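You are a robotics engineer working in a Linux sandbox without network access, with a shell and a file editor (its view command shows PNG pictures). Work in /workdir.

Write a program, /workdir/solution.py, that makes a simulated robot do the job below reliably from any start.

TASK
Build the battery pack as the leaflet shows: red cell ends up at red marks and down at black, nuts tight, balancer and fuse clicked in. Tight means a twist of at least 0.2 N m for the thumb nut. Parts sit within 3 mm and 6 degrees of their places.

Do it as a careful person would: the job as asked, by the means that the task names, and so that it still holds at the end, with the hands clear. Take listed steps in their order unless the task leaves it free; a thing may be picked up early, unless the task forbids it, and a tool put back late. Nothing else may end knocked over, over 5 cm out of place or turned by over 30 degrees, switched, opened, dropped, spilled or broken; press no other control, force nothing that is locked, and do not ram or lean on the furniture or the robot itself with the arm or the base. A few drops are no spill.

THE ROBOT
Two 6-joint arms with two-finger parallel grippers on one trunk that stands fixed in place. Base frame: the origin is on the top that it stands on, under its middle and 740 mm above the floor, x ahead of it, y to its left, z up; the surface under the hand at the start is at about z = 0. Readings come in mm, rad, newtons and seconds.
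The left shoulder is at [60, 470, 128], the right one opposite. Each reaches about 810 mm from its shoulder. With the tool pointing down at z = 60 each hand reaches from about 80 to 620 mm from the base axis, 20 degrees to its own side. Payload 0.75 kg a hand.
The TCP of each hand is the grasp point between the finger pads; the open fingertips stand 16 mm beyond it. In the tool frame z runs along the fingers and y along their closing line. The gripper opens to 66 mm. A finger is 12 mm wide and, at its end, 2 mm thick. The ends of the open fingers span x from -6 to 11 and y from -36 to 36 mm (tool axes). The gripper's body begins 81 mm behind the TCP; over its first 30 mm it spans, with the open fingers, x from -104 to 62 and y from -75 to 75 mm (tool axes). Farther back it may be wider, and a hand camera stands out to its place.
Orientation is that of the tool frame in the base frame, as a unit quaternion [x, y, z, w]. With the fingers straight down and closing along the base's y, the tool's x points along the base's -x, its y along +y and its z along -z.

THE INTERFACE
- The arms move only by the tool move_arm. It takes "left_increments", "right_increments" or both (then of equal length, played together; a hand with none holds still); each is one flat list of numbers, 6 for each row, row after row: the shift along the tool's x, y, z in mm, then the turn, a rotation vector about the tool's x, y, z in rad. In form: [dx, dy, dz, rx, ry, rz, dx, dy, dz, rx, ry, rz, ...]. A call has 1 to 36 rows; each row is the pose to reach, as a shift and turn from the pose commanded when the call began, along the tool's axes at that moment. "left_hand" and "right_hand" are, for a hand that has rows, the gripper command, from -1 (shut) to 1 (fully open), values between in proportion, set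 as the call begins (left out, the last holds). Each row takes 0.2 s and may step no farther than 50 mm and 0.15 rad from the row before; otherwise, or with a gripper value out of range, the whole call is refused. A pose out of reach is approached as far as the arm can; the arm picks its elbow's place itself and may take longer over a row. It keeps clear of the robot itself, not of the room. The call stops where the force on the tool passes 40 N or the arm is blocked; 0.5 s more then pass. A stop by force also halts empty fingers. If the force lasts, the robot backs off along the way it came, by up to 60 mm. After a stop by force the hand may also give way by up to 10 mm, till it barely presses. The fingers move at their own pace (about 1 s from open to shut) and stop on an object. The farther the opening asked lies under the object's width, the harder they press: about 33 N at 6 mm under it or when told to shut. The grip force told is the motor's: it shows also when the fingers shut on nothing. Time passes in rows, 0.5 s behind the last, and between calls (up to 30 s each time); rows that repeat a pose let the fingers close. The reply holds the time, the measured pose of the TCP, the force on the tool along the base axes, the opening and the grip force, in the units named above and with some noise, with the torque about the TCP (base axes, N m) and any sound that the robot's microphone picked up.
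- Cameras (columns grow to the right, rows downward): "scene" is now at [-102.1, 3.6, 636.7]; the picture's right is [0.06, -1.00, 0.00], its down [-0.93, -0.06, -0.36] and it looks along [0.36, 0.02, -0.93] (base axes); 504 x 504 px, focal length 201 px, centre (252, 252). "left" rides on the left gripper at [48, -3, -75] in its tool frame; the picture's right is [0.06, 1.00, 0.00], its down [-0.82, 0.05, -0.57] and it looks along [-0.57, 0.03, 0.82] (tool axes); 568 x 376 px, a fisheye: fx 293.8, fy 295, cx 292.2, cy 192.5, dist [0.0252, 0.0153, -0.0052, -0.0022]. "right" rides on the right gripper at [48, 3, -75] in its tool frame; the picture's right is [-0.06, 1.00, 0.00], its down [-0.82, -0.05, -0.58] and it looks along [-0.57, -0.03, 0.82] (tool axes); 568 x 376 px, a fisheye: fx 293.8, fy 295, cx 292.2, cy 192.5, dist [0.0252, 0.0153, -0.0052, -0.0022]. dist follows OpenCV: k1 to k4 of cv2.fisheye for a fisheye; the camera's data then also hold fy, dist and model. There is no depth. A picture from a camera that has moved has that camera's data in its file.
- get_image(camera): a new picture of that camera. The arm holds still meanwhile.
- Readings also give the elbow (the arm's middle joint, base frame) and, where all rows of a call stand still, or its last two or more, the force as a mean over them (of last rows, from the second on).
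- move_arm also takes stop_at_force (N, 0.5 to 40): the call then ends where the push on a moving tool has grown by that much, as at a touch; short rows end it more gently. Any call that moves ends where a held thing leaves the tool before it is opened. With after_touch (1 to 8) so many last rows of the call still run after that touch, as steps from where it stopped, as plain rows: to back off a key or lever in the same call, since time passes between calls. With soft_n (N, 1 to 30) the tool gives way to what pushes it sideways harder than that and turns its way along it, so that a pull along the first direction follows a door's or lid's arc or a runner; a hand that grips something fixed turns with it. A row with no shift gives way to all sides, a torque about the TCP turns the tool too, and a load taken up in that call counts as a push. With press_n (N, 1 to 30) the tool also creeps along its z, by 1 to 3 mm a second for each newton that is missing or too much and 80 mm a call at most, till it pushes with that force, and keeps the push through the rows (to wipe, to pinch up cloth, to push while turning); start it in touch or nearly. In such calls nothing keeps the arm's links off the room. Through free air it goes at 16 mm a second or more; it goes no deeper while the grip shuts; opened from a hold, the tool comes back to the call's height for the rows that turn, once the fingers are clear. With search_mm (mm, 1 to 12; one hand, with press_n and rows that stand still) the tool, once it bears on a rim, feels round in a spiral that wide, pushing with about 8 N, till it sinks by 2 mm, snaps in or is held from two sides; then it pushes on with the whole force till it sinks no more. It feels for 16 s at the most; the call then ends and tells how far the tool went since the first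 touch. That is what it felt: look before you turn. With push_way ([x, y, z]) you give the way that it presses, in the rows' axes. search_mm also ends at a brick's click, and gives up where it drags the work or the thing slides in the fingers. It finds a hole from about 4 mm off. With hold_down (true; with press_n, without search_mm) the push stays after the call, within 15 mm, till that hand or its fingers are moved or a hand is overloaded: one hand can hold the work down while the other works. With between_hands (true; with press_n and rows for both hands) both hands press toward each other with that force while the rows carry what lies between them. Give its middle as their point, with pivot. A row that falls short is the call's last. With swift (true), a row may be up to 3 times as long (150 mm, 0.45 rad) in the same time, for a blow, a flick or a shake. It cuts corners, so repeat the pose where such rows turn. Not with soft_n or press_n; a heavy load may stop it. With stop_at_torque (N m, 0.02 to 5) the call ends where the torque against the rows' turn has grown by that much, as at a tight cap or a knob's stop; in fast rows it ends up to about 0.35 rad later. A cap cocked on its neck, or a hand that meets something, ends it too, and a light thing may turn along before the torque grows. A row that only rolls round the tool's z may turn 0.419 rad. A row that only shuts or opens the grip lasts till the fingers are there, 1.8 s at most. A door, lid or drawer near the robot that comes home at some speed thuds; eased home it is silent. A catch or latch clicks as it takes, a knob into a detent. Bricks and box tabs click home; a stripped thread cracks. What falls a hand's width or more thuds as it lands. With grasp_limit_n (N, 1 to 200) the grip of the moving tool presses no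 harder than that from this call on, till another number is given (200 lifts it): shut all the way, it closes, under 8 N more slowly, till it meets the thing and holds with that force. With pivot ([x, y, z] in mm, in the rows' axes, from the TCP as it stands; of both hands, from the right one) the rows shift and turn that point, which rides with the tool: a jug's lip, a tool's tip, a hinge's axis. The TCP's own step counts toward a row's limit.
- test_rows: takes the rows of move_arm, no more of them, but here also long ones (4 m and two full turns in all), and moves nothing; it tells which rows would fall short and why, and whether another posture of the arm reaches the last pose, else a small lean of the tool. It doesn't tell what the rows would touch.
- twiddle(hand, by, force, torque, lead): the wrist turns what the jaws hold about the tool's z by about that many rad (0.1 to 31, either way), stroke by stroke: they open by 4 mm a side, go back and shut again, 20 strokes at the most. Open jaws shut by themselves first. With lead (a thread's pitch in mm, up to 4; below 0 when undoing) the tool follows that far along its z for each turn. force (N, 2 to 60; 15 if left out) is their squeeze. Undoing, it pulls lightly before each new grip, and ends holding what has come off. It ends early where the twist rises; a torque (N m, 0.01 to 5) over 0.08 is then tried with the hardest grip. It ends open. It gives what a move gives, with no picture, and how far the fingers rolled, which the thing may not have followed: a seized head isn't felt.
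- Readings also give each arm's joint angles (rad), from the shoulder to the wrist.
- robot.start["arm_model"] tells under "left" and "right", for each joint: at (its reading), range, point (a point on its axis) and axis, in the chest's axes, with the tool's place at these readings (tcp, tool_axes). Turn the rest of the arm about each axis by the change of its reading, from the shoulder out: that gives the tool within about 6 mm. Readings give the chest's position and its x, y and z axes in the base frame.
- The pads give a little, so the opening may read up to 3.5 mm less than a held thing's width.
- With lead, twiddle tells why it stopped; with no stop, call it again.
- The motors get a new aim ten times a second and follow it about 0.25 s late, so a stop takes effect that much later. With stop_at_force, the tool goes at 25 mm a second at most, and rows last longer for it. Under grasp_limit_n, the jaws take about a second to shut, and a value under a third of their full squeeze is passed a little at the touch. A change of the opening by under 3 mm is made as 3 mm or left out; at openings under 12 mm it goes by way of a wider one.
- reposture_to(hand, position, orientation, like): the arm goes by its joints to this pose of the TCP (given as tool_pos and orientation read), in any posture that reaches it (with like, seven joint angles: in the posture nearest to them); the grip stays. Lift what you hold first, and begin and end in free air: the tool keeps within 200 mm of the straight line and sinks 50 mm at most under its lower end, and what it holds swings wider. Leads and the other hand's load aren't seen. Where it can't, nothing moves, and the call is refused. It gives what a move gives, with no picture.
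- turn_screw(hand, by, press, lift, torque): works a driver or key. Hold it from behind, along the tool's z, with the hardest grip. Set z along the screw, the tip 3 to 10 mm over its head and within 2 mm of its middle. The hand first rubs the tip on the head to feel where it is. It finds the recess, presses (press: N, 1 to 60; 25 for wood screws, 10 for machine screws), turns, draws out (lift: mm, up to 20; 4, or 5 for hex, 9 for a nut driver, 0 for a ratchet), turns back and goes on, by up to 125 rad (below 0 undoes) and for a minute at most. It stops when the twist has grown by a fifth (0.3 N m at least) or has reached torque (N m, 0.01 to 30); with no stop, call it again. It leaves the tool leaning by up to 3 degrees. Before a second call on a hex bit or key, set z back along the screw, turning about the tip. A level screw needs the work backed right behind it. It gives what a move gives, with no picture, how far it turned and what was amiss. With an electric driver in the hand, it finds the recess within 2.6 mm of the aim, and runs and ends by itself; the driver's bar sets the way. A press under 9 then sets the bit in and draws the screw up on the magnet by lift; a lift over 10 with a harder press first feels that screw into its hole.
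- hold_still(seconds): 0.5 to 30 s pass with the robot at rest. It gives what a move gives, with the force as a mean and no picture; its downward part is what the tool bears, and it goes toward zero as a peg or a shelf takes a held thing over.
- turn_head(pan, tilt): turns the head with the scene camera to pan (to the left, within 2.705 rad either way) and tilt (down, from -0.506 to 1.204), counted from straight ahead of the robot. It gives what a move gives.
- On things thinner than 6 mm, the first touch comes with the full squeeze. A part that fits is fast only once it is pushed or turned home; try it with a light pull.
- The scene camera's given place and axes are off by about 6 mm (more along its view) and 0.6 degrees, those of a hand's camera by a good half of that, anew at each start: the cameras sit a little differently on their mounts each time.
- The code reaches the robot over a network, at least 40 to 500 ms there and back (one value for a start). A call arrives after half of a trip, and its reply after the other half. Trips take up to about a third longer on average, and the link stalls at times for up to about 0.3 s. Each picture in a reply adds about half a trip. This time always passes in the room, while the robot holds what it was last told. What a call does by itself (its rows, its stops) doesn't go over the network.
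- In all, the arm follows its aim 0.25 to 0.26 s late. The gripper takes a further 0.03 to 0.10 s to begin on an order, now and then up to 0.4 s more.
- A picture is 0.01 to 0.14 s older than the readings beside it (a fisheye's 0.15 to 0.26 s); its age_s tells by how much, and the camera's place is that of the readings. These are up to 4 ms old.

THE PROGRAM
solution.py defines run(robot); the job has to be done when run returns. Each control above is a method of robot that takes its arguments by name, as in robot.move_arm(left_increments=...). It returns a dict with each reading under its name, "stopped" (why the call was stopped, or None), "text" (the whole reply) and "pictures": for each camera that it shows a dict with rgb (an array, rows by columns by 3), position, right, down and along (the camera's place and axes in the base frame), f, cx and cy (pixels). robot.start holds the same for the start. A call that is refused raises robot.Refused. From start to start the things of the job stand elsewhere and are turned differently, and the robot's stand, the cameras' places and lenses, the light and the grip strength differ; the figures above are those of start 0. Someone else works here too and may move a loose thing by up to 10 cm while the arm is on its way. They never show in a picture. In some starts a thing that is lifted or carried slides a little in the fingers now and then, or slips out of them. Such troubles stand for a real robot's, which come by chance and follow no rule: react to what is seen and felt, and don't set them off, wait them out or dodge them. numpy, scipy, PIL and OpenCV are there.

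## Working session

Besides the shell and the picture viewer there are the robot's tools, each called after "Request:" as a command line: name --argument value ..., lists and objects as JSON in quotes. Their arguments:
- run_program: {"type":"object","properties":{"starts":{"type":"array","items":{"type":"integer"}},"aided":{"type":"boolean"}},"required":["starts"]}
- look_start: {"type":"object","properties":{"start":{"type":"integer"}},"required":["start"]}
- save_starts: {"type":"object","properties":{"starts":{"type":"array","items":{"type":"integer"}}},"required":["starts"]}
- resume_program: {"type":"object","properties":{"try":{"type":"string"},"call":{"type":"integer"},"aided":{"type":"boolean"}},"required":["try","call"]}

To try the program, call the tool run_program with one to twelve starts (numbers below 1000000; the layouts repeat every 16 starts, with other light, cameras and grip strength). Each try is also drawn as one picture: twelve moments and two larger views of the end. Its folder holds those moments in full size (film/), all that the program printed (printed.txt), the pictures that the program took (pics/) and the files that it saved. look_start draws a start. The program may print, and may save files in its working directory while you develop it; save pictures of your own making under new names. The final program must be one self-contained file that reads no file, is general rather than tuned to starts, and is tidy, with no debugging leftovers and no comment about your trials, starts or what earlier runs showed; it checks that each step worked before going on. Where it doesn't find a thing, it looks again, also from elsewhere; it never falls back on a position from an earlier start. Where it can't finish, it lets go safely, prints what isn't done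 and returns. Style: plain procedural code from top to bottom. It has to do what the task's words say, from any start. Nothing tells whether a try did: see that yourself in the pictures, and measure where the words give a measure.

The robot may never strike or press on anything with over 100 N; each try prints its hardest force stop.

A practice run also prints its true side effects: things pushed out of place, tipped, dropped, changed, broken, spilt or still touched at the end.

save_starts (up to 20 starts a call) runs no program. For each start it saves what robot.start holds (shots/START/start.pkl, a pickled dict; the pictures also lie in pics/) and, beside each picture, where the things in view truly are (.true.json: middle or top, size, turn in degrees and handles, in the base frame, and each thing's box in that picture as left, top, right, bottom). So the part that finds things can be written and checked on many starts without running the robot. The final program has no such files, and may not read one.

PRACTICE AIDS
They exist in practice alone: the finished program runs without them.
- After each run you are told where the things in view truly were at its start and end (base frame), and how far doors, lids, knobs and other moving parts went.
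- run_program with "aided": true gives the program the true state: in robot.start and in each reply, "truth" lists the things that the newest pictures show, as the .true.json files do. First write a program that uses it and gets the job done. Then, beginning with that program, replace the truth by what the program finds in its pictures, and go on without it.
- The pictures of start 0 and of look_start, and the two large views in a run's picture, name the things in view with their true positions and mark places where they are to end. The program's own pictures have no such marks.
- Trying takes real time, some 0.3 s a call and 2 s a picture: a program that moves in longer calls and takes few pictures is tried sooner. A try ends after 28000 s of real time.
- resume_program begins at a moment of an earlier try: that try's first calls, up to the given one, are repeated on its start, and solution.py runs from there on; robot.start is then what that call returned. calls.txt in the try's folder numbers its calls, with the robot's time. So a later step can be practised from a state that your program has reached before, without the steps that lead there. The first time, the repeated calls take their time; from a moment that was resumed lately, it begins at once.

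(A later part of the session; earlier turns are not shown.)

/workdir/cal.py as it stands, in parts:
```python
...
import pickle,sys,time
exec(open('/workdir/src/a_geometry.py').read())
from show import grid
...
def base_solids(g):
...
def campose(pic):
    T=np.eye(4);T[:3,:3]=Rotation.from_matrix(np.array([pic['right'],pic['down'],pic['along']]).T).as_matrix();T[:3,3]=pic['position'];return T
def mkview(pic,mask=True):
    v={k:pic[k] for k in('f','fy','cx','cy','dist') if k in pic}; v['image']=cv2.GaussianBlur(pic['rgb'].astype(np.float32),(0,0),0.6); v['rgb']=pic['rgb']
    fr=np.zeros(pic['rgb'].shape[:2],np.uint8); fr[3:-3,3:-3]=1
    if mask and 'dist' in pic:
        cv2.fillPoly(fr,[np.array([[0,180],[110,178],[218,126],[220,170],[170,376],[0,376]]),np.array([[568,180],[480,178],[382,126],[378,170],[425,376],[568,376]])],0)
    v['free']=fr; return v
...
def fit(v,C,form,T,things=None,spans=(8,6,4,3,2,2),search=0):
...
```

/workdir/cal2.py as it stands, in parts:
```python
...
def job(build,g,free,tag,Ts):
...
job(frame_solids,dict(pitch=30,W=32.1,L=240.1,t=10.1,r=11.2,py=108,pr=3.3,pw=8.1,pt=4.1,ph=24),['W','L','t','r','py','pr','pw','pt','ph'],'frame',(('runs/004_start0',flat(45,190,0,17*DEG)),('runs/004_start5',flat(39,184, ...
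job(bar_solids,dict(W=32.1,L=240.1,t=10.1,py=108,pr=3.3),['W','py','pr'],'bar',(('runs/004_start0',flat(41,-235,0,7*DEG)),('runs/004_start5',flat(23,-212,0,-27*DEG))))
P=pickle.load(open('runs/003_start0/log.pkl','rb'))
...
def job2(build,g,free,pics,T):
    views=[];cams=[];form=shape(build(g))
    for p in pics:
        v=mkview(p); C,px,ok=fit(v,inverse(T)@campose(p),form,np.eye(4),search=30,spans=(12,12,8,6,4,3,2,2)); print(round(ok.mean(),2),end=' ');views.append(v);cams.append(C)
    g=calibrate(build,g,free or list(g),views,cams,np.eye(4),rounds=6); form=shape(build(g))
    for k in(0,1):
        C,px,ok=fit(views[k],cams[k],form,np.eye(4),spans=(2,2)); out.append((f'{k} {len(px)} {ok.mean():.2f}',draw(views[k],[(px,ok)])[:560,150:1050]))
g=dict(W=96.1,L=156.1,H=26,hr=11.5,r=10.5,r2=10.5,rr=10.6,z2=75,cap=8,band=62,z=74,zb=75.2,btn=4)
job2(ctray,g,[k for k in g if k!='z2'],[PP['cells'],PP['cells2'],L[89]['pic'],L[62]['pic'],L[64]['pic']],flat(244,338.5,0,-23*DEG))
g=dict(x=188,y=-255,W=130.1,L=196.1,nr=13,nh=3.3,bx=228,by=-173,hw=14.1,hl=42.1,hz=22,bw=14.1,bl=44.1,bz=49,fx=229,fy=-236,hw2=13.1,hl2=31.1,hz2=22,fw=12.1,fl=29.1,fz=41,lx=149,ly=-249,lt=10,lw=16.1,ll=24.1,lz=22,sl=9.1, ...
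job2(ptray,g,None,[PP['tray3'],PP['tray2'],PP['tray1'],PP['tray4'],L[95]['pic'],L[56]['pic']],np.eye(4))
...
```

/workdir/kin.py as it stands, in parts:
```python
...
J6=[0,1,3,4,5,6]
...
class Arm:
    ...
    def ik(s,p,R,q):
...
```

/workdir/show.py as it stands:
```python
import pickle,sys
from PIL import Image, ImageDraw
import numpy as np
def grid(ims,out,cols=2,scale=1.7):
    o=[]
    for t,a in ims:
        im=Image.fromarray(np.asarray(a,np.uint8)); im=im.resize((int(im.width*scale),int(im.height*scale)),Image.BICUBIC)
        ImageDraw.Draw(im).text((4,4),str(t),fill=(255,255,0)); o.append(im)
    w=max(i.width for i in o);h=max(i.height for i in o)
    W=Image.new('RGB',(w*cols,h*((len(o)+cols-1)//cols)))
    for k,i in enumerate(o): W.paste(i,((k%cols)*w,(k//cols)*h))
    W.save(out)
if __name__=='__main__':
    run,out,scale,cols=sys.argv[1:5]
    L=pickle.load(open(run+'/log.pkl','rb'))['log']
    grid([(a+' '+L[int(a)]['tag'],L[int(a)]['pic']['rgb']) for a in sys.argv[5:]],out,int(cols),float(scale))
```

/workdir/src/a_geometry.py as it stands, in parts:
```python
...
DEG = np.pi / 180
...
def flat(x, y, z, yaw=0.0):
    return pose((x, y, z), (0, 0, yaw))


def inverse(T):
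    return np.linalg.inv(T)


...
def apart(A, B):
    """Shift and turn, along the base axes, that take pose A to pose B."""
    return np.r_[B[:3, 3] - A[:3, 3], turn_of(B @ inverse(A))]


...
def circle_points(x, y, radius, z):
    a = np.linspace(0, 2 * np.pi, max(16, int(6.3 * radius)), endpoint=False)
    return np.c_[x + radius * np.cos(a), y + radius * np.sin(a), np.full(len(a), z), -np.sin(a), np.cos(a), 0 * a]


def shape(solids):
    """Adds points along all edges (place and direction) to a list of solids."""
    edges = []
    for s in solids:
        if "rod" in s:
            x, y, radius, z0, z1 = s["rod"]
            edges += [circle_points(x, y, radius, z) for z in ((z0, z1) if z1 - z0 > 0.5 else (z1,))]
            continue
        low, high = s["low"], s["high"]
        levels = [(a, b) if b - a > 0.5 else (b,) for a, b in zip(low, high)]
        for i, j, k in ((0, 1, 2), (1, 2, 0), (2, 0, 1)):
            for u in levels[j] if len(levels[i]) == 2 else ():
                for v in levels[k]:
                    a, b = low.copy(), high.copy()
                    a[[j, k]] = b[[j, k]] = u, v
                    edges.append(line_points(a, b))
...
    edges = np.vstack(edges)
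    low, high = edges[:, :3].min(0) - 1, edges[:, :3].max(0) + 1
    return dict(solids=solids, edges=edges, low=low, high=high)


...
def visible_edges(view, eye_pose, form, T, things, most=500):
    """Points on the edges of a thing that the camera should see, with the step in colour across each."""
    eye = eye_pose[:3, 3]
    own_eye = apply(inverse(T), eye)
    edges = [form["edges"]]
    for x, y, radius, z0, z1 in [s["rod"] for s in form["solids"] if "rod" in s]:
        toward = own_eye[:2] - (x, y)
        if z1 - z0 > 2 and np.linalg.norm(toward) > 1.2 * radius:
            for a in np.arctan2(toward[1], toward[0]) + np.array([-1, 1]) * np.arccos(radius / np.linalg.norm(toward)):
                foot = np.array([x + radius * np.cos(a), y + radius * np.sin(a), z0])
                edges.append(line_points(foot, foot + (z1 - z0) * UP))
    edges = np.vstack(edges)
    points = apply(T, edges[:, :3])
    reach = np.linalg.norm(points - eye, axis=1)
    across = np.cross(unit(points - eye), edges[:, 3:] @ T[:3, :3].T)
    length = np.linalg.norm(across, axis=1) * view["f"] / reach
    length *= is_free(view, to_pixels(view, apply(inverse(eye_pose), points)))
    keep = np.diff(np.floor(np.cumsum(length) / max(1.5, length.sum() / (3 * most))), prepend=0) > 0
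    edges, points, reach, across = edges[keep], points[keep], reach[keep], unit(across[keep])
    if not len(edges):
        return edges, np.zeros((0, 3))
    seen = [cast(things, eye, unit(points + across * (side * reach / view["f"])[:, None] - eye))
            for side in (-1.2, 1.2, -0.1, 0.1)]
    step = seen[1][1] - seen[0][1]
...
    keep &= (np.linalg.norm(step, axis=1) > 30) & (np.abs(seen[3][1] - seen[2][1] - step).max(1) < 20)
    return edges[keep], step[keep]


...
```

View /workdir/v/a.png

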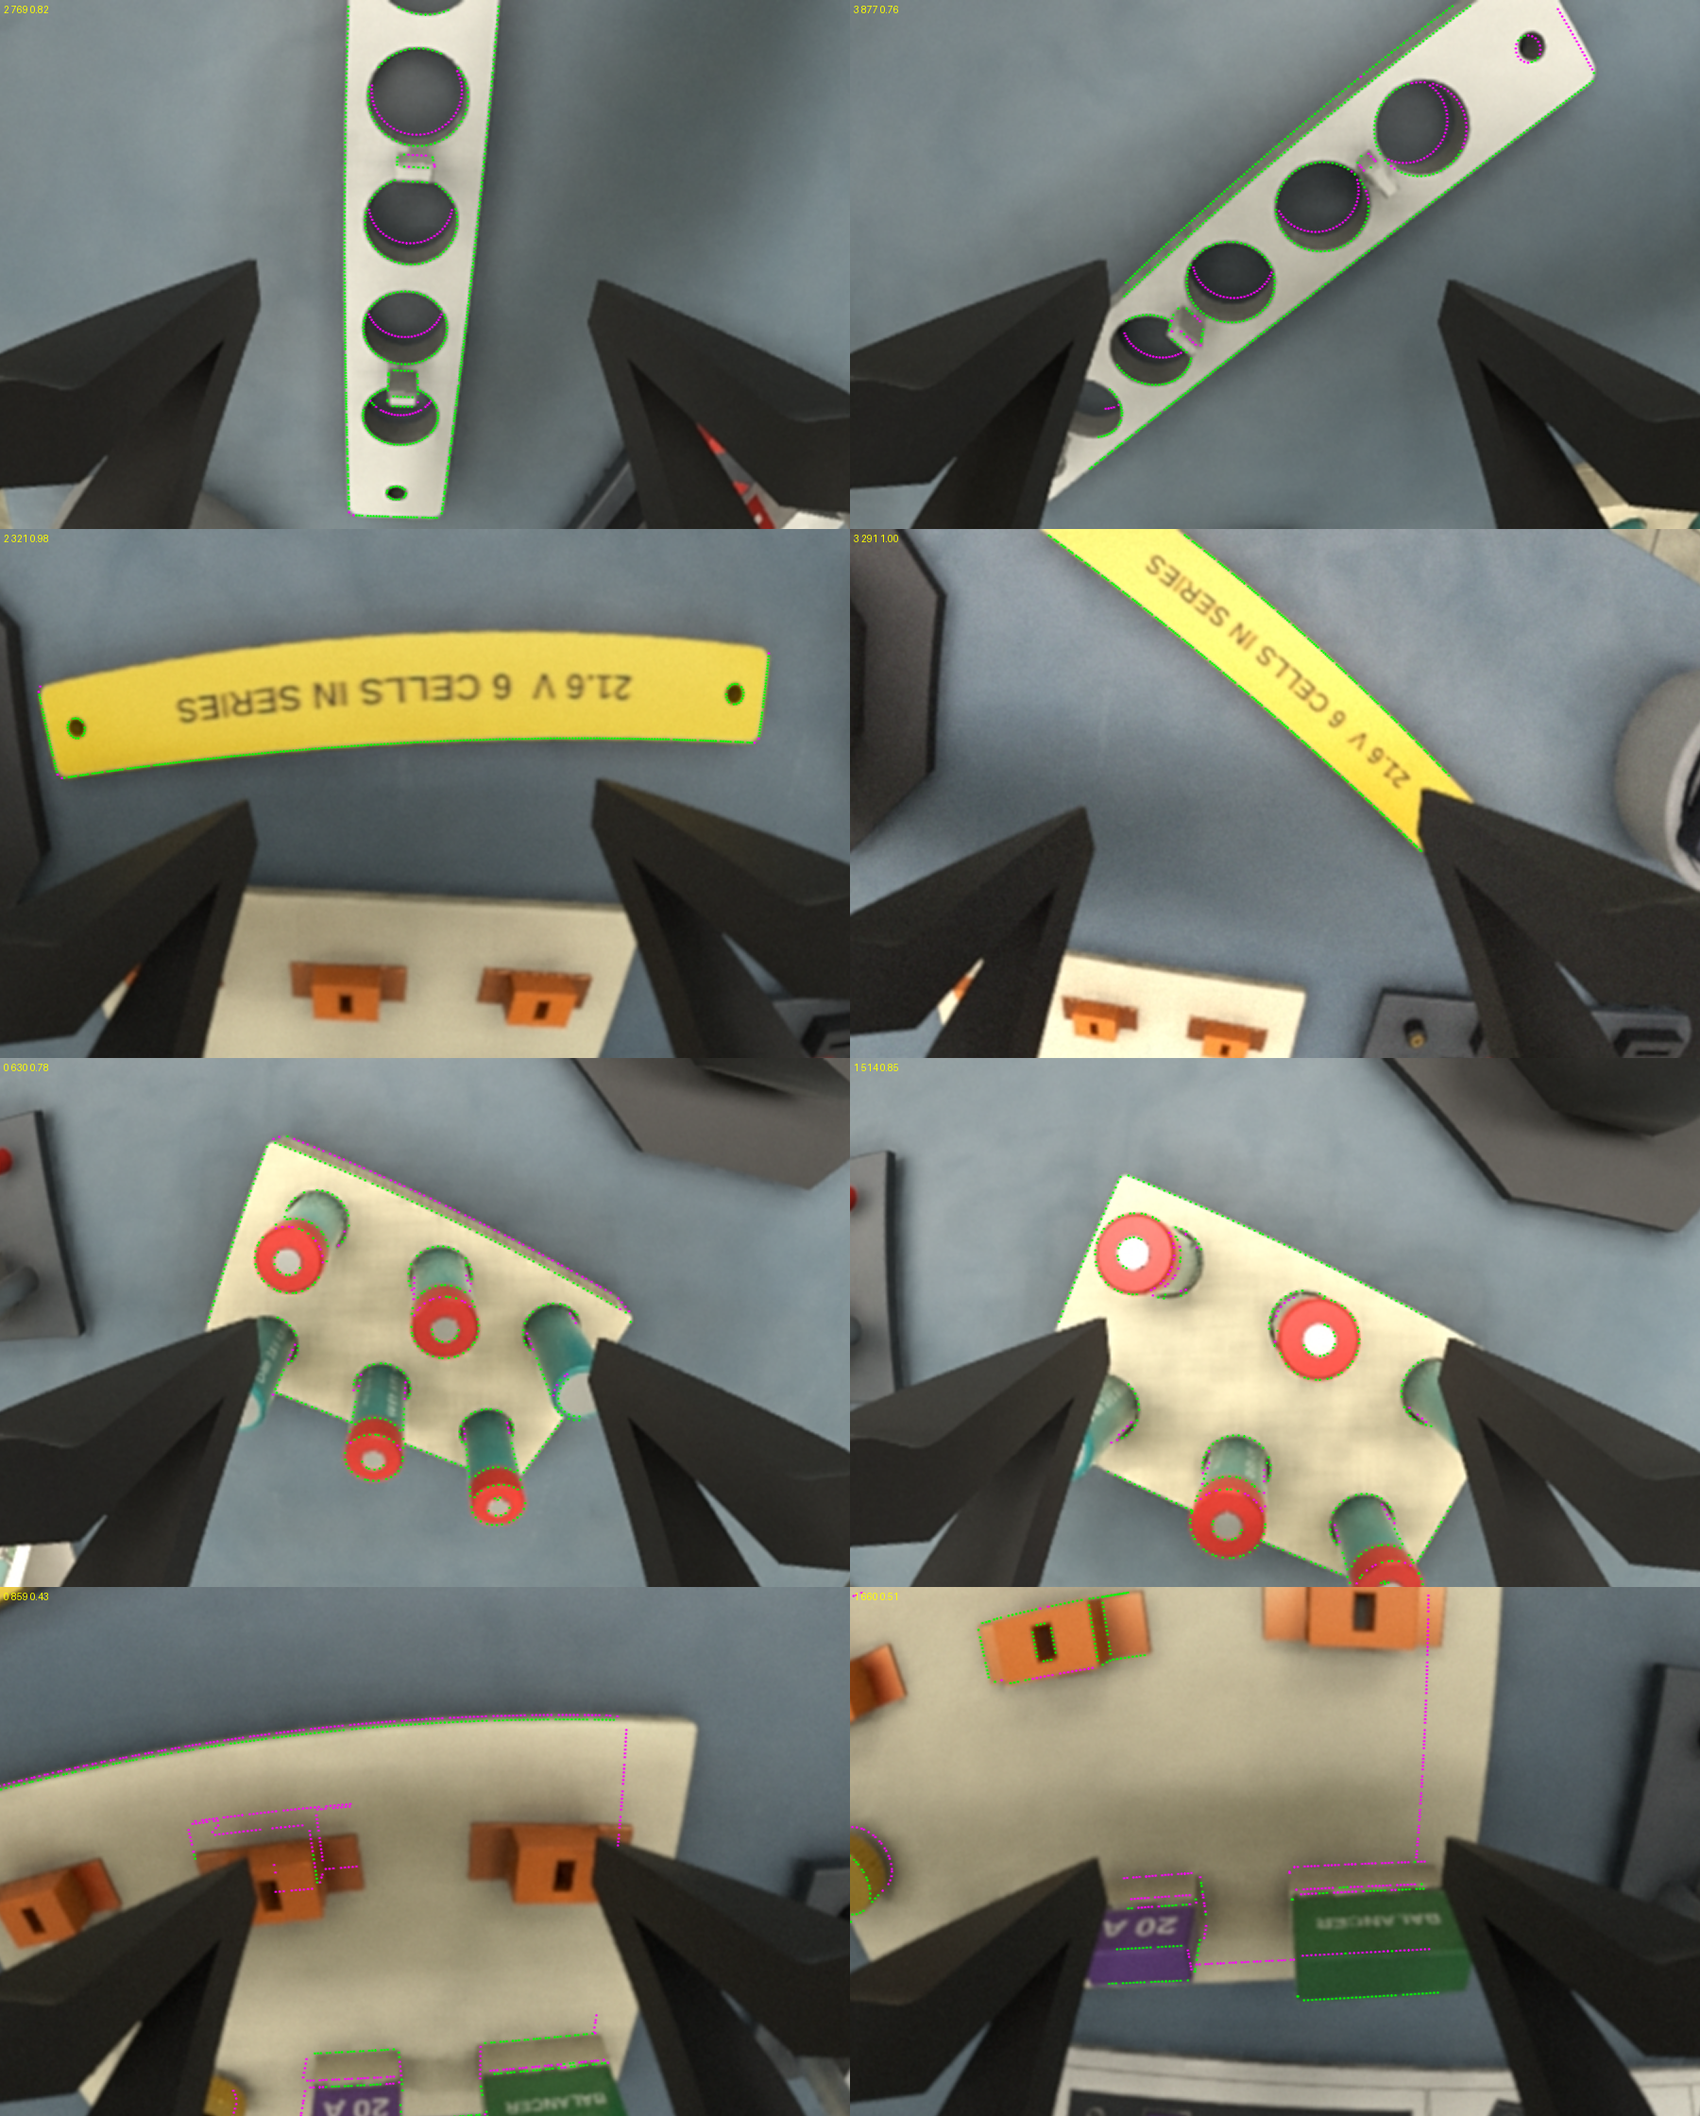

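```bash
cd /workdir; python3 - <<'EOF'
s=open('src/a_geometry.py').read()
s=s.replace('edges += [circle_points(*hole, z) for hole in s["holes"] for z in (low[2], high[2] - s["bevel"])]','edges += [circle_points(*hole, high[2] - s["bevel"]) for hole in s["holes"]]')
s=s.replace('''    keep &= (np.linalg.norm(step, axis=1) > 30) & (np.abs(seen[3][1] - seen[2][1] - step).max(1) < 20)''','''    size = (step ** 2).sum(1)
    keep &= (size > 30 ** 2) & (((seen[3][1] - seen[2][1]) * step).sum(1) > 0.5 * size)''')
open('src/a_geometry.py','w').write(s)
s=open('cal2.py').read()
s=s.replace("job(bar_solids","0 and job(bar_solids").replace("job2(ctray","0 and job2(ctray")
s=s.replace("x=188,y=-255,W=130.1,L=196.1","x=188,y=-250,W=140.1,L=220.1").replace("hw=14.1,hl=42.1,hz=22","hw=17.1,hl=44.1,hz=21").replace("hw2=13.1,hl2=31.1,hz2=22","hw2=17.1,hl2=30.1,hz2=21")
open('cal2.py','w').write(s)
EOF
cat > an2.py <<'EOF'
from cal import *
from kin import Arm,J6,lg
np.set_printoptions(precision=1,suppress=True,linewidth=200,formatter={'float':lambda x:f'{x:6.1f}'})
g=dict(bev=1.9,pitch=30,plate=8,row=22.3,W=110,L=259.6,bw=32.2,bl=190,top=32,hole=11.15,cu=6.1,mx=-4.7,ms=18,iw=3.4,il=11.7,mz=21,by=55,fy=-55,bsl=48,bslot=30.6,bsw=18.3,bslotw=4.9,fsl=33,fslot=20.6,fsw=18.3,fslotw=3.7,sx=-35.7,sz=22,tx=-35.7,ty=108,tr=6,tz=19.3,px=22.3,py=108,pr=6.5,pz=68,sr=2.85,s1=100)
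form=shape(base_solids(g)); res=[]
for run,T in(('runs/004_start0',flat(205,45,0,2*DEG)),('runs/004_start5',flat(202,16,0,7*DEG))):
    D=pickle.load(open(run+'/log.pkl','rb')); st=D['start']
    for i,e in enumerate(D['log']):
        if e['kind']=='pic' and e['tag'] in('base','step') and e['h']=='left':
            h=e['h'];A=Arm(st,h); H0=np.eye(4);H0[:3,:3]=A.R;H0[:3,3]=A.p; M=inverse(H0)@campose(st['pictures'][h])
            v=mkview(e['pic']); C,px,ok=fit(v,campose(e['pic']),form,T,search=20)
            if ok.mean()<.7: continue
            q=np.array(e['r'][h+'_joint angles'])[J6]
            Hr=campose(e['pic'])@inverse(M); Ht=C@inverse(M)
            qr,_=A.ik(Hr[:3,3],Hr[:3,:3],q); qt,_=A.ik(Ht[:3,3],Ht[:3,:3],q)
            d=apart(Hr,Ht); print(i,e['tag'],' '.join(f'{x:6.3f}' for x in qr),(qt-qr)*1000,np.r_[d[:3],d[3:]/DEG])
EOF
export OMP_NUM_THREADS=1; python3 cal2.py > v/o.txt & python3 an2.py; wait; cat v/o.txt
```

```text
3 base  1.268  0.292  1.300 -0.006  1.552  1.300 [   3.5    4.9   -1.2   23.8    9.3  -19.5] [  -6.4   -0.6   -1.8    0.3    1.5   -1.3]
5 base  1.244  0.330  1.443 -0.010  1.360  1.278 [   2.9    4.9   -4.6   24.5   12.2  -17.9] [  -6.1   -0.8   -0.9    0.2    1.5   -0.9]
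7 step  1.244  0.337  1.443 -0.008  1.363  1.278 [   3.5    4.7   -3.8   21.2   12.0  -17.2] [  -5.9   -0.5   -1.0    0.3    1.4   -0.9]
10 step  1.244  0.350  1.436 -0.003  1.372  1.278 [   3.6    4.2   -3.6   21.0   11.6  -17.0] [  -5.9   -0.5   -0.8    0.3    1.4   -0.9]
13 step  1.250  0.355  1.428  0.005  1.379  1.292 [   2.7    5.8   -4.9   22.8   11.7  -18.0] [  -5.7   -0.8   -1.1    0.3    1.5   -0.9]
16 step  1.257  0.370  1.412  0.018  1.394  1.299 [   0.9    6.5   -5.9   24.8   12.7  -20.3] [  -5.4   -0.7   -1.0    0.2    1.6   -0.9]
19 step  1.257  0.370  1.412  0.008  1.382  1.294 [   2.2    6.0   -5.4   23.1   12.8  -18.9] [  -5.6   -0.6   -1.0    0.3    1.5   -0.9]
22 step  1.254  0.369  1.415 -0.001  1.382  1.287 [   2.7    6.1   -5.5   22.5   12.2  -18.1] [  -5.7   -0.8   -1.0    0.3    1.5   -0.9]
25 step  1.249  0.362  1.431 -0.007  1.365  1.280 [   3.7    4.6   -3.6   21.3   11.0  -16.8] [  -5.9   -0.6   -1.0    0.3    1.4   -0.9]
28 step  1.238  0.358  1.434 -0.013  1.362  1.272 [   2.4    5.5   -4.8   23.7   12.1  -18.7] [  -5.8   -0.7   -1.0    0.3    1.5   -0.9]
31 step  1.228  0.353  1.440 -0.019  1.357  1.264 [   2.5    7.1   -6.6   23.5   13.9  -18.1] [  -5.8   -0.9   -1.2    0.3    1.5   -0.9]
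34 step  1.228  0.348  1.445 -0.024  1.351  1.264 [   1.5    6.0   -5.3   24.1   13.1  -19.2] [  -5.5   -0.6   -1.2    0.3    1.5   -0.9]
37 step  1.228  0.347  1.443 -0.014  1.361  1.265 [   2.2    6.2   -6.1   23.7   16.5  -18.8] [  -5.9   -0.3   -1.0    0.4    1.6   -0.9]
40 step  1.233  0.347  1.431 -0.008  1.369  1.270 [   1.2    6.3   -6.0   24.7   13.5  -19.8] [  -5.4   -0.7   -1.0    0.3    1.6   -0.9]
43 step  1.241  0.351  1.429 -0.002  1.377  1.277 [   2.1    5.5   -4.7   23.1   12.0  -19.2] [  -5.6   -0.7   -1.0    0.3    1.5   -1.0]
46 base  1.272  0.309  1.303 -0.010  1.555  1.310 [   5.4    6.7   -4.6   21.3   11.8  -17.3] [  -6.6   -1.0   -1.5    0.4    1.4   -1.2]
48 base  1.034  0.487  0.966  0.304  1.852  1.131 [  -4.2    5.9   -7.2   27.8   11.9  -23.5] [  -2.9   -0.9    1.3   -0.8    1.6   -1.4]
50 base  1.605  0.264  1.332 -0.356  1.578  1.639 [   1.2    5.8    1.2   30.7    9.0  -23.3] [  -6.2    1.8   -4.8    1.4    1.8   -1.1]
52 base  1.223  0.085  1.614 -0.012  1.445  0.473 [   1.9   -9.5   17.2   22.9    4.1  -14.0] [  -6.8    3.3   -1.5    0.2    1.5   -0.7]
54 base  1.194  0.084  1.615 -0.011  1.449 -0.340 [ -10.9  -19.4   30.5   30.0    0.6  -32.6] [  -4.9    7.2   -1.7   -0.0    1.9   -1.0]
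56 base  1.252  0.409  1.143 -0.011  1.591 -0.283 [  -9.0  -18.4   34.7   29.2    1.5  -31.5] [  -4.1    7.2   -1.7    0.4    1.9   -1.3]
58 base  1.073 -0.194  2.007  0.222  0.949 -0.561 [ -15.1  -17.4   26.2   31.7    8.0  -37.4] [  -3.8    7.3   -2.6   -0.0    1.1   -0.7]
60 base  1.255  0.192  1.428 -0.018  1.523  1.290 [   5.1    0.5    4.6   23.4    4.1  -18.0] [  -7.0   -0.4   -1.6    0.1    1.4   -1.3]
62 base  1.230  0.158  1.524 -0.010  1.469  2.303 [  -9.6   19.8  -22.6   27.3   17.2  -30.7] [  -0.5   -3.3   -1.3    0.2    1.8   -1.0]
64 base  1.217  0.158  1.520 -0.009  1.471  2.810 [ -17.9   23.9  -28.1   28.5   22.3  -36.2] [   2.6   -2.6   -1.3    0.4    1.9   -0.9]
66 base  1.252  0.191  1.431 -0.010  1.522  1.298 [   4.5    2.5    1.3   24.0    7.1  -17.9] [  -6.8   -0.6   -1.4    0.2    1.5   -1.2]
3 base  1.290  0.392  1.134 -0.006  1.614  1.402 [ -18.8  -34.5   74.9   66.9  -48.8   34.1] [  -6.4    5.2   -6.0   -1.5    3.6    3.0]
5 base  1.261  0.418  1.298 -0.006  1.414  1.386 [ -21.2  -22.1   55.8   68.6  -41.0   33.3] [  -5.0    4.2   -5.7   -1.6    3.6    3.8]
7 step  1.260  0.426  1.296 -0.006  1.414  1.385 [ -20.8  -23.4   58.1   68.5  -41.8   33.7] [  -5.3    4.6   -5.8   -1.6    3.6    3.8]
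10 step  1.269  0.439  1.290  0.006  1.428  1.392 [ -20.0  -23.0   57.6   67.3  -40.2   34.1] [  -5.5    4.7   -5.6   -1.4    3.5    3.9]
13 step  1.279  0.444  1.285  0.008  1.433  1.399 [ -19.5  -23.5   58.4   66.5  -42.8   34.4] [  -5.4    4.4   -5.6   -1.5    3.4    3.9]
16 step  1.285  0.457  1.269  0.022  1.443  1.406 [ -21.0  -24.1   59.8   69.4  -43.3   31.7] [  -5.2    4.5   -5.4   -1.4    3.6    3.8]
19 step  1.284  0.458  1.269  0.019  1.439  1.405 [ -20.1  -23.8   59.0   67.8  -42.9   33.7] [  -5.3    4.4   -5.4   -1.4    3.5    3.9]
22 step  1.275  0.457  1.270  0.010  1.434  1.400 [ -19.0  -23.0   57.3   65.9  -41.2   35.5] [  -5.4    4.3   -5.4   -1.4    3.4    3.9]
25 step  1.267  0.456  1.283  0.003  1.420  1.395 [ -20.7  -22.4   56.8   67.9  -41.3   33.8] [  -5.1    4.4   -5.6   -1.5    3.5    3.9]
28 step  1.261  0.447  1.289 -0.011  1.418  1.383 [ -21.2  -23.0   56.8   68.5  -41.2   33.9] [  -5.1    4.5   -5.5   -1.6    3.5    3.9]
31 step  1.251  0.438  1.302 -0.015  1.407  1.376 [ -20.4  -21.6   55.7   67.8  -40.6   35.3] [  -5.3    4.3   -5.9   -1.6    3.5    4.0]
34 step  1.251  0.432  1.307 -0.019  1.402  1.376 [ -21.0  -22.6   56.3   68.0  -40.6   34.5] [  -5.2    4.6   -5.7   -1.6    3.5    3.9]
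37 step  1.253  0.432  1.307 -0.012  1.405  1.375 [ -20.9  -22.1   55.4   68.5  -40.1   34.6] [  -5.2    4.4   -5.6   -1.6    3.5    4.0]
40 step  1.263  0.432  1.298 -0.008  1.417  1.382 [ -21.5  -23.3   57.9   69.6  -41.8   32.8] [  -5.2    4.6   -5.7   -1.6    3.6    3.9]
43 step  1.268  0.435  1.295  0.005  1.419  1.388 [ -19.6  -22.6   57.4   67.6  -41.9   34.5] [  -5.6    4.3   -5.8   -1.5    3.5    3.9]
46 base  1.290  0.425  1.117  0.000  1.625  1.407 [ -19.8  -33.0   74.2   67.0  -48.7   33.0] [  -5.8    5.1   -6.2   -1.4    3.5    3.1]
48 base  1.053  0.566  0.831  0.330  1.871  1.258 [ -24.8  -48.5  105.1   64.8  -60.9    7.6] [  -3.9    4.6   -2.2   -1.8    3.3    2.5]
50 base  1.607  0.403  1.107 -0.353  1.679  1.691 [ -20.1  -36.4   74.9   71.5  -43.2   46.5] [  -3.8    8.7   -9.9   -0.9    4.0    2.7]
52 base  1.260  0.176  1.492 -0.006  1.479  0.596 [ -27.0  -19.4   50.0   75.4  -37.9   27.7] [  -5.3    3.4   -6.5   -1.7    3.9    3.7]
54 base  1.239  0.173  1.496 -0.007  1.481 -0.208 [ -28.5  -16.8   46.9   80.4  -37.2   24.9] [  -5.5    2.4   -6.6   -1.9    4.2    3.6]
56 base  1.277  0.533  0.935 -0.008  1.678 -0.177 [ -25.8  -30.6   75.3   79.1  -48.8   27.6] [  -4.3    3.9   -6.8   -1.5    4.3    2.8]
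58 base  1.165 -0.128  1.941  0.143  0.915 -0.346 [ -28.6   -2.4   23.3   88.9  -20.2   15.6] [  -2.2    0.0   -3.6   -2.0    4.9    3.9]
60 base  1.293  0.289  1.286 -0.009  1.568  1.398 [ -19.3  -32.7   69.5   66.9  -47.2   33.6] [  -6.6    5.3   -6.2   -1.6    3.5    3.2]
62 base  1.265  0.247  1.397 -0.009  1.507  2.425 [ -19.7  -25.2   56.9   69.3  -35.8   35.1] [  -7.3    4.9   -5.9   -1.4    3.7    3.5]
64 base  1.253  0.246  1.397 -0.007  1.510  2.932 [ -21.9  -25.9   58.2   74.6  -36.7   33.8] [  -7.5    4.8   -5.9   -1.6    3.9    3.6]
66 base  1.287  0.282  1.293 -0.007  1.563  1.422 [ -21.2  -34.2   71.8   69.2  -48.2   31.1] [  -6.5    5.8   -6.2   -1.7    3.6    3.2]
0.97 0.97 0.95 0.96 0.97 0.97 0.98 0.95 0.96 0.89 0.97 0.96 bias -0.049710011463292306
W 32.30(0.05), L 240.42(0.14), t 10.91(0.28), r 11.29(0.03), py 108.06(0.07), pr 3.35(0.05), pw 8.15(0.10), pt 3.14(0.07), ph 23.02(0.30)
0.44 0.47 0.54 0.34 0.49 0.51 bias 0.17031514326601818
x 188.72(0.11), y -248.03(0.16), W 148.50(0.28), L 218.36(0.39), nr 12.72(0.05), nh 3.15(0.08), bx 229.33(0.17), by -173.25(0.26), hw 16.49(0.26), hl 43.69(0.28), hz 21.03(0.16), bw 13.93(0.14), bl 42.98(0.21), bz 48.35(0.15), fx 229.43(0.17), fy -236.08(0.16), hw2 16.72(0.34), hl2 29.18(0.25), hz2 20.82(0.20), fw 11.36(0.15), fl 28.54(0.16), fz 40.03(0.18), lx 149.35(0.16), ly -247.91(0.16), lt 10.40(0.21), lw 16.08(0.13), ll 23.86(0.17), lz 22.33(0.18), sl 8.75(0.29), sw 4.82(0.18)
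```

```bash
cd /workdir; ls; cat src/a_geometry.py
```

```text
__pycache__
an1.py
an2.py
ba0.py
cal.py
cal2.py
dev.py
kin.py
mont.py
pics
rect.py
runs
shots
show.py
solution.py
src
start0
v
from types import SimpleNamespace

import cv2
import numpy as np
from scipy.spatial.transform import Rotation

S = SimpleNamespace()
HANDS = ("left", "right")
UP = np.array([0.0, 0.0, 1.0])
DEG = np.pi / 180


# ---------------------------------------------------------------- poses (4 x 4, mm and rad)

def pose(shift=(0, 0, 0), turn=(0, 0, 0)):
    T = np.eye(4)
    T[:3, :3] = cv2.Rodrigues(np.array(turn, float))[0]
    T[:3, 3] = shift
    return T


def flat(x, y, z, yaw=0.0):
    return pose((x, y, z), (0, 0, yaw))


def inverse(T):
    return np.linalg.inv(T)


def apply(T, points):
    return np.asarray(points, float) @ T[:3, :3].T + T[:3, 3]


def turn_of(T):
    return Rotation.from_matrix(T[:3, :3]).as_rotvec()


def yaw_of(T):
    return np.arctan2(T[1, 0], T[0, 0])


def wrap(angle, period=2 * np.pi):
    return (angle + period / 2) % period - period / 2


def unit(v):
    return v / (np.linalg.norm(v, axis=-1, keepdims=True) + 1e-12)


def shifted(T, by):
    return pose(by) @ T


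def between(A, B, share):
    T = A @ pose(turn=share * turn_of(inverse(A) @ B))
    T[:3, 3] = A[:3, 3] + share * (B[:3, 3] - A[:3, 3])
    return T


def apart(A, B):
    """Shift and turn, along the base axes, that take pose A to pose B."""
    return np.r_[B[:3, 3] - A[:3, 3], turn_of(B @ inverse(A))]


def moved(T, step):
    M = pose(turn=step[3:]) @ T
    M[:3, 3] = T[:3, 3] + step[:3]
    return M


# ---------------------------------------------------------------- shapes made of boxes and rods

def box(x, y, z, colour, holes=(), bevel=0.0):
    """Spans along x, y and z; holes (x, y, radius) go through along z, and begin under their bevel."""
    return dict(low=np.array([x[0], y[0], z[0]], float), high=np.array([x[1], y[1], z[1]], float),
                colour=colour, holes=holes, bevel=bevel)


def rod(x, y, radius, z, colour):
    return dict(rod=np.array([x, y, radius, z[0], z[1]], float), colour=colour)


def around(middle, size):
    return middle - size / 2, middle + size / 2


def line_points(a, b, spacing=1.0):
    count = max(1, int(round(np.linalg.norm(b - a) / spacing)) - 2)
    share = (np.arange(count) + 1.5) / (count + 2)
    return np.c_[a + np.outer(share, b - a), np.tile(unit(b - a), (count, 1))]


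def circle_points(x, y, radius, z):
    a = np.linspace(0, 2 * np.pi, max(16, int(6.3 * radius)), endpoint=False)
    return np.c_[x + radius * np.cos(a), y + radius * np.sin(a), np.full(len(a), z), -np.sin(a), np.cos(a), 0 * a]


def shape(solids):
    """Adds points along all edges (place and direction) to a list of solids."""
    edges = []
    for s in solids:
        if "rod" in s:
            x, y, radius, z0, z1 = s["rod"]
            edges += [circle_points(x, y, radius, z) for z in ((z0, z1) if z1 - z0 > 0.5 else (z1,))]
            continue
        low, high = s["low"], s["high"]
        levels = [(a, b) if b - a > 0.5 else (b,) for a, b in zip(low, high)]
        for i, j, k in ((0, 1, 2), (1, 2, 0), (2, 0, 1)):
            for u in levels[j] if len(levels[i]) == 2 else ():
                for v in levels[k]:
                    a, b = low.copy(), high.copy()
                    a[[j, k]] = b[[j, k]] = u, v
                    edges.append(line_points(a, b))
        edges += [circle_points(*hole, high[2] - s["bevel"]) for hole in s["holes"]]
    edges = np.vstack(edges)
    low, high = edges[:, :3].min(0) - 1, edges[:, :3].max(0) + 1
    return dict(solids=solids, edges=edges, low=low, high=high)


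def cross_box(low, high, eye, rays):
    a, b = (low - eye) / rays, (high - eye) / rays
    near = np.minimum(a, b)
    return near, near.max(1), np.maximum(a, b).min(1)


def cross_tube(x, y, radius, eye, rays):
    ox, oy = eye[0] - x, eye[1] - y
    a = rays[:, 0] ** 2 + rays[:, 1] ** 2
    b = ox * rays[:, 0] + oy * rays[:, 1]
    square = b * b - a * (ox * ox + oy * oy - radius * radius)
    root = np.sqrt(np.maximum(square, 0))
    return np.where(square > 0, (-b - root) / a, np.inf), (-b + root) / a


def cast_solid(solid, eye, rays):
    """How far each ray goes before it meets the solid, and the surface's normal there."""
    normal = np.zeros_like(rays)
    if "rod" in solid:
        x, y, radius, z0, z1 = solid["rod"]
        near, far = cross_tube(x, y, radius, eye, rays)
        a, b = (z0 - eye[2]) / rays[:, 2], (z1 - eye[2]) / rays[:, 2]
        t, far = np.maximum(near, np.minimum(a, b)), np.minimum(far, np.maximum(a, b))
        t[(t >= far) | (t < 0)] = np.inf
        side = np.isfinite(t) & (t == near)
        normal[:, 2] = -np.sign(rays[:, 2]) * ~side
        normal[side, :2] = (eye[:2] + t[side, None] * rays[side, :2] - (x, y)) / radius
        return t, normal
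    near, t, far = cross_box(solid["low"], solid["high"], eye, rays)
    face = near.argmax(1)
    normal[np.arange(len(t)), face] = -np.sign(rays[np.arange(len(t)), face])
    t[(t >= far) | (t < 0)] = np.inf
    rim = t + solid["bevel"] / np.abs(rays[:, 2])
    for x, y, radius in solid["holes"]:
        enter, wall = cross_tube(x, y, radius, eye, rays)
        inside = (enter < rim) & (rim < wall) & (face == 2)
        t[inside] = np.where(wall < far, wall, np.inf)[inside]
        normal[inside] = -UP
    return t, normal


def cast(things, eye, rays):
    """Distance and shaded colour of what each ray meets among the (shape, pose) pairs or on the table."""
    depth = np.where(rays[:, 2] < 0, -(eye[2] + 2) / np.minimum(rays[:, 2], -1e-6), 1e6)
    colour = np.tile(np.array(TABLE, float), (len(rays), 1))
    for form, T in things:
        own_eye, own_rays = apply(inverse(T), eye), rays @ T[:3, :3] + 1e-9
        _, near, far = cross_box(form["low"], form["high"], own_eye, own_rays)
        some = np.flatnonzero((near < far) & (near < depth) & (far > 0))
        for solid in form["solids"] if len(some) else ():
            t, normal = cast_solid(solid, own_eye, own_rays[some])
            nearer = t < depth[some]
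            if nearer.any():
                rise = normal[nearer] @ T[2, :3]
                depth[some[nearer]] = t[nearer]
                colour[some[nearer]] = np.outer(0.64 + np.where(rise > 0, 0.36, 0.16) * rise, solid["colour"])
    return depth, colour


# ---------------------------------------------------------------- cameras

def to_pixels(lens, points):
    """Pixels of points that are given in the camera's frame."""
    off = np.hypot(points[..., 0], points[..., 1]) + 1e-9
    if "dist" in lens:
        a = np.minimum(np.arctan2(off, points[..., 2]), 1.5)
        scale = a * np.polyval(np.r_[lens["dist"][::-1], 1], a * a) / off
    else:
        scale = 1 / np.maximum(points[..., 2], 1.0)
    return np.stack([lens["f"] * scale * points[..., 0] + lens["cx"] - 0.5,
                     lens.get("fy", lens["f"]) * scale * points[..., 1] + lens["cy"] - 0.5], -1)


def to_rays(lens, pixels):
    """Unit rays, in the camera's frame, through pixels."""
    xy = (np.asarray(pixels, float) + 0.5 - (lens["cx"], lens["cy"])) / (lens["f"], lens.get("fy", lens["f"]))
    if "dist" not in lens:
        return unit(np.c_[xy, np.ones(len(xy))])
    a = off = np.linalg.norm(xy, axis=1) + 1e-9
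    for _ in range(5):
        a = off / np.polyval(np.r_[lens["dist"][::-1], 1], a * a)
    return np.c_[xy * (np.sin(a) / off)[:, None], np.cos(a)]


def pick_up(image, pixels):
    """The image's values at pixels (an array of rows by columns by 2)."""
    return cv2.remap(image, pixels.astype(np.float32), None, cv2.INTER_LINEAR, borderMode=cv2.BORDER_REPLICATE)


def is_free(view, pixels):
    """Which pixels lie in the picture and off the fingers."""
    return cv2.remap(view["free"], pixels.reshape(-1, 1, 2).astype(np.float32), None, cv2.INTER_NEAREST).ravel() > 0


def visible_edges(view, eye_pose, form, T, things, most=500):
    """Points on the edges of a thing that the camera should see, with the step in colour across each."""
    eye = eye_pose[:3, 3]
    own_eye = apply(inverse(T), eye)
    edges = [form["edges"]]
    for x, y, radius, z0, z1 in [s["rod"] for s in form["solids"] if "rod" in s]:
        toward = own_eye[:2] - (x, y)
        if z1 - z0 > 2 and np.linalg.norm(toward) > 1.2 * radius:
            for a in np.arctan2(toward[1], toward[0]) + np.array([-1, 1]) * np.arccos(radius / np.linalg.norm(toward)):
                foot = np.array([x + radius * np.cos(a), y + radius * np.sin(a), z0])
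                edges.append(line_points(foot, foot + (z1 - z0) * UP))
    edges = np.vstack(edges)
    points = apply(T, edges[:, :3])
    reach = np.linalg.norm(points - eye, axis=1)
    across = np.cross(unit(points - eye), edges[:, 3:] @ T[:3, :3].T)
    length = np.linalg.norm(across, axis=1) * view["f"] / reach
    length *= is_free(view, to_pixels(view, apply(inverse(eye_pose), points)))
    keep = np.diff(np.floor(np.cumsum(length) / max(1.5, length.sum() / (3 * most))), prepend=0) > 0
    edges, points, reach, across = edges[keep], points[keep], reach[keep], unit(across[keep])
    if not len(edges):
        return edges, np.zeros((0, 3))
    seen = [cast(things, eye, unit(points + across * (side * reach / view["f"])[:, None] - eye))
            for side in (-1.2, 1.2, -0.1, 0.1)]
    step = seen[1][1] - seen[0][1]
    keep = np.abs(np.minimum(seen[2][0], seen[3][0]) - reach) < 3 + reach / view["f"]
    size = (step ** 2).sum(1)
    keep &= (size > 30 ** 2) & (((seen[3][1] - seen[2][1]) * step).sum(1) > 0.5 * size)
    return edges[keep], step[keep]


def edge_pixels(view, relative, edges):
    """For edge points of a thing at a pose relative to the camera: their pixels, the edges' normals in the
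    picture, and how the pixels move with a small shift and turn of the thing along its own axes."""
    points = apply(relative, edges[:, :3])
    pixels = to_pixels(view, points)
    slope = (to_pixels(view, points[:, None] + 0.01 * relative[:3, :3].T) - pixels[:, None]).transpose(0, 2, 1) / 0.01
    along = unit(np.einsum("nij,nj->ni", slope, edges[:, 3:]))
    return pixels, np.c_[-along[:, 1], along[:, 0]], np.concatenate([slope, np.cross(edges[:, None, :3], slope)], 2)


def nearest_edges(view, pixels, normals, steps, span):
    """For each point, how far along its normal the picture has an edge with the expected step in colour,
    and how clear that edge is (0 to 1)."""
    offsets = np.arange(-span - 1.5, span + 1.51, 0.5)
    profile = pick_up(view["image"], pixels[:, None] + normals[:, None] * offsets[None, :, None])
    change = profile[:, 4:] - profile[:, :-4]
    offsets = offsets[2:-2]
    size = np.linalg.norm(steps, axis=1)
    strength = np.einsum("nsc,nc->ns", change, steps / size[:, None])
    likeness = np.clip(strength / (np.linalg.norm(change, axis=2) + 1), 0, 1)
    clear = np.clip(strength / (6 + 0.22 * size[:, None]), 0, 1) * np.clip((likeness - 0.4) / 0.4, 0, 1)
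    peak = (strength[:, 1:-1] >= strength[:, :-2]) & (strength[:, 1:-1] > strength[:, 2:])
    merit = peak * clear[:, 1:-1] * np.sqrt(np.abs(strength[:, 1:-1])) / (1 + 2 * (offsets[1:-1] / span) ** 2)
    n, best = np.arange(len(pixels)), merit.argmax(1) + 1
    a, b, c = strength[n, best - 1], strength[n, best], strength[n, best + 1]
    fraction = np.clip((a - c) / np.minimum(2 * (a - 2 * b + c), -1e-6), -0.5, 0.5)
    return offsets[best] + 0.5 * fraction, clear[n, best] * (merit[n, best - 1] > 0)
```

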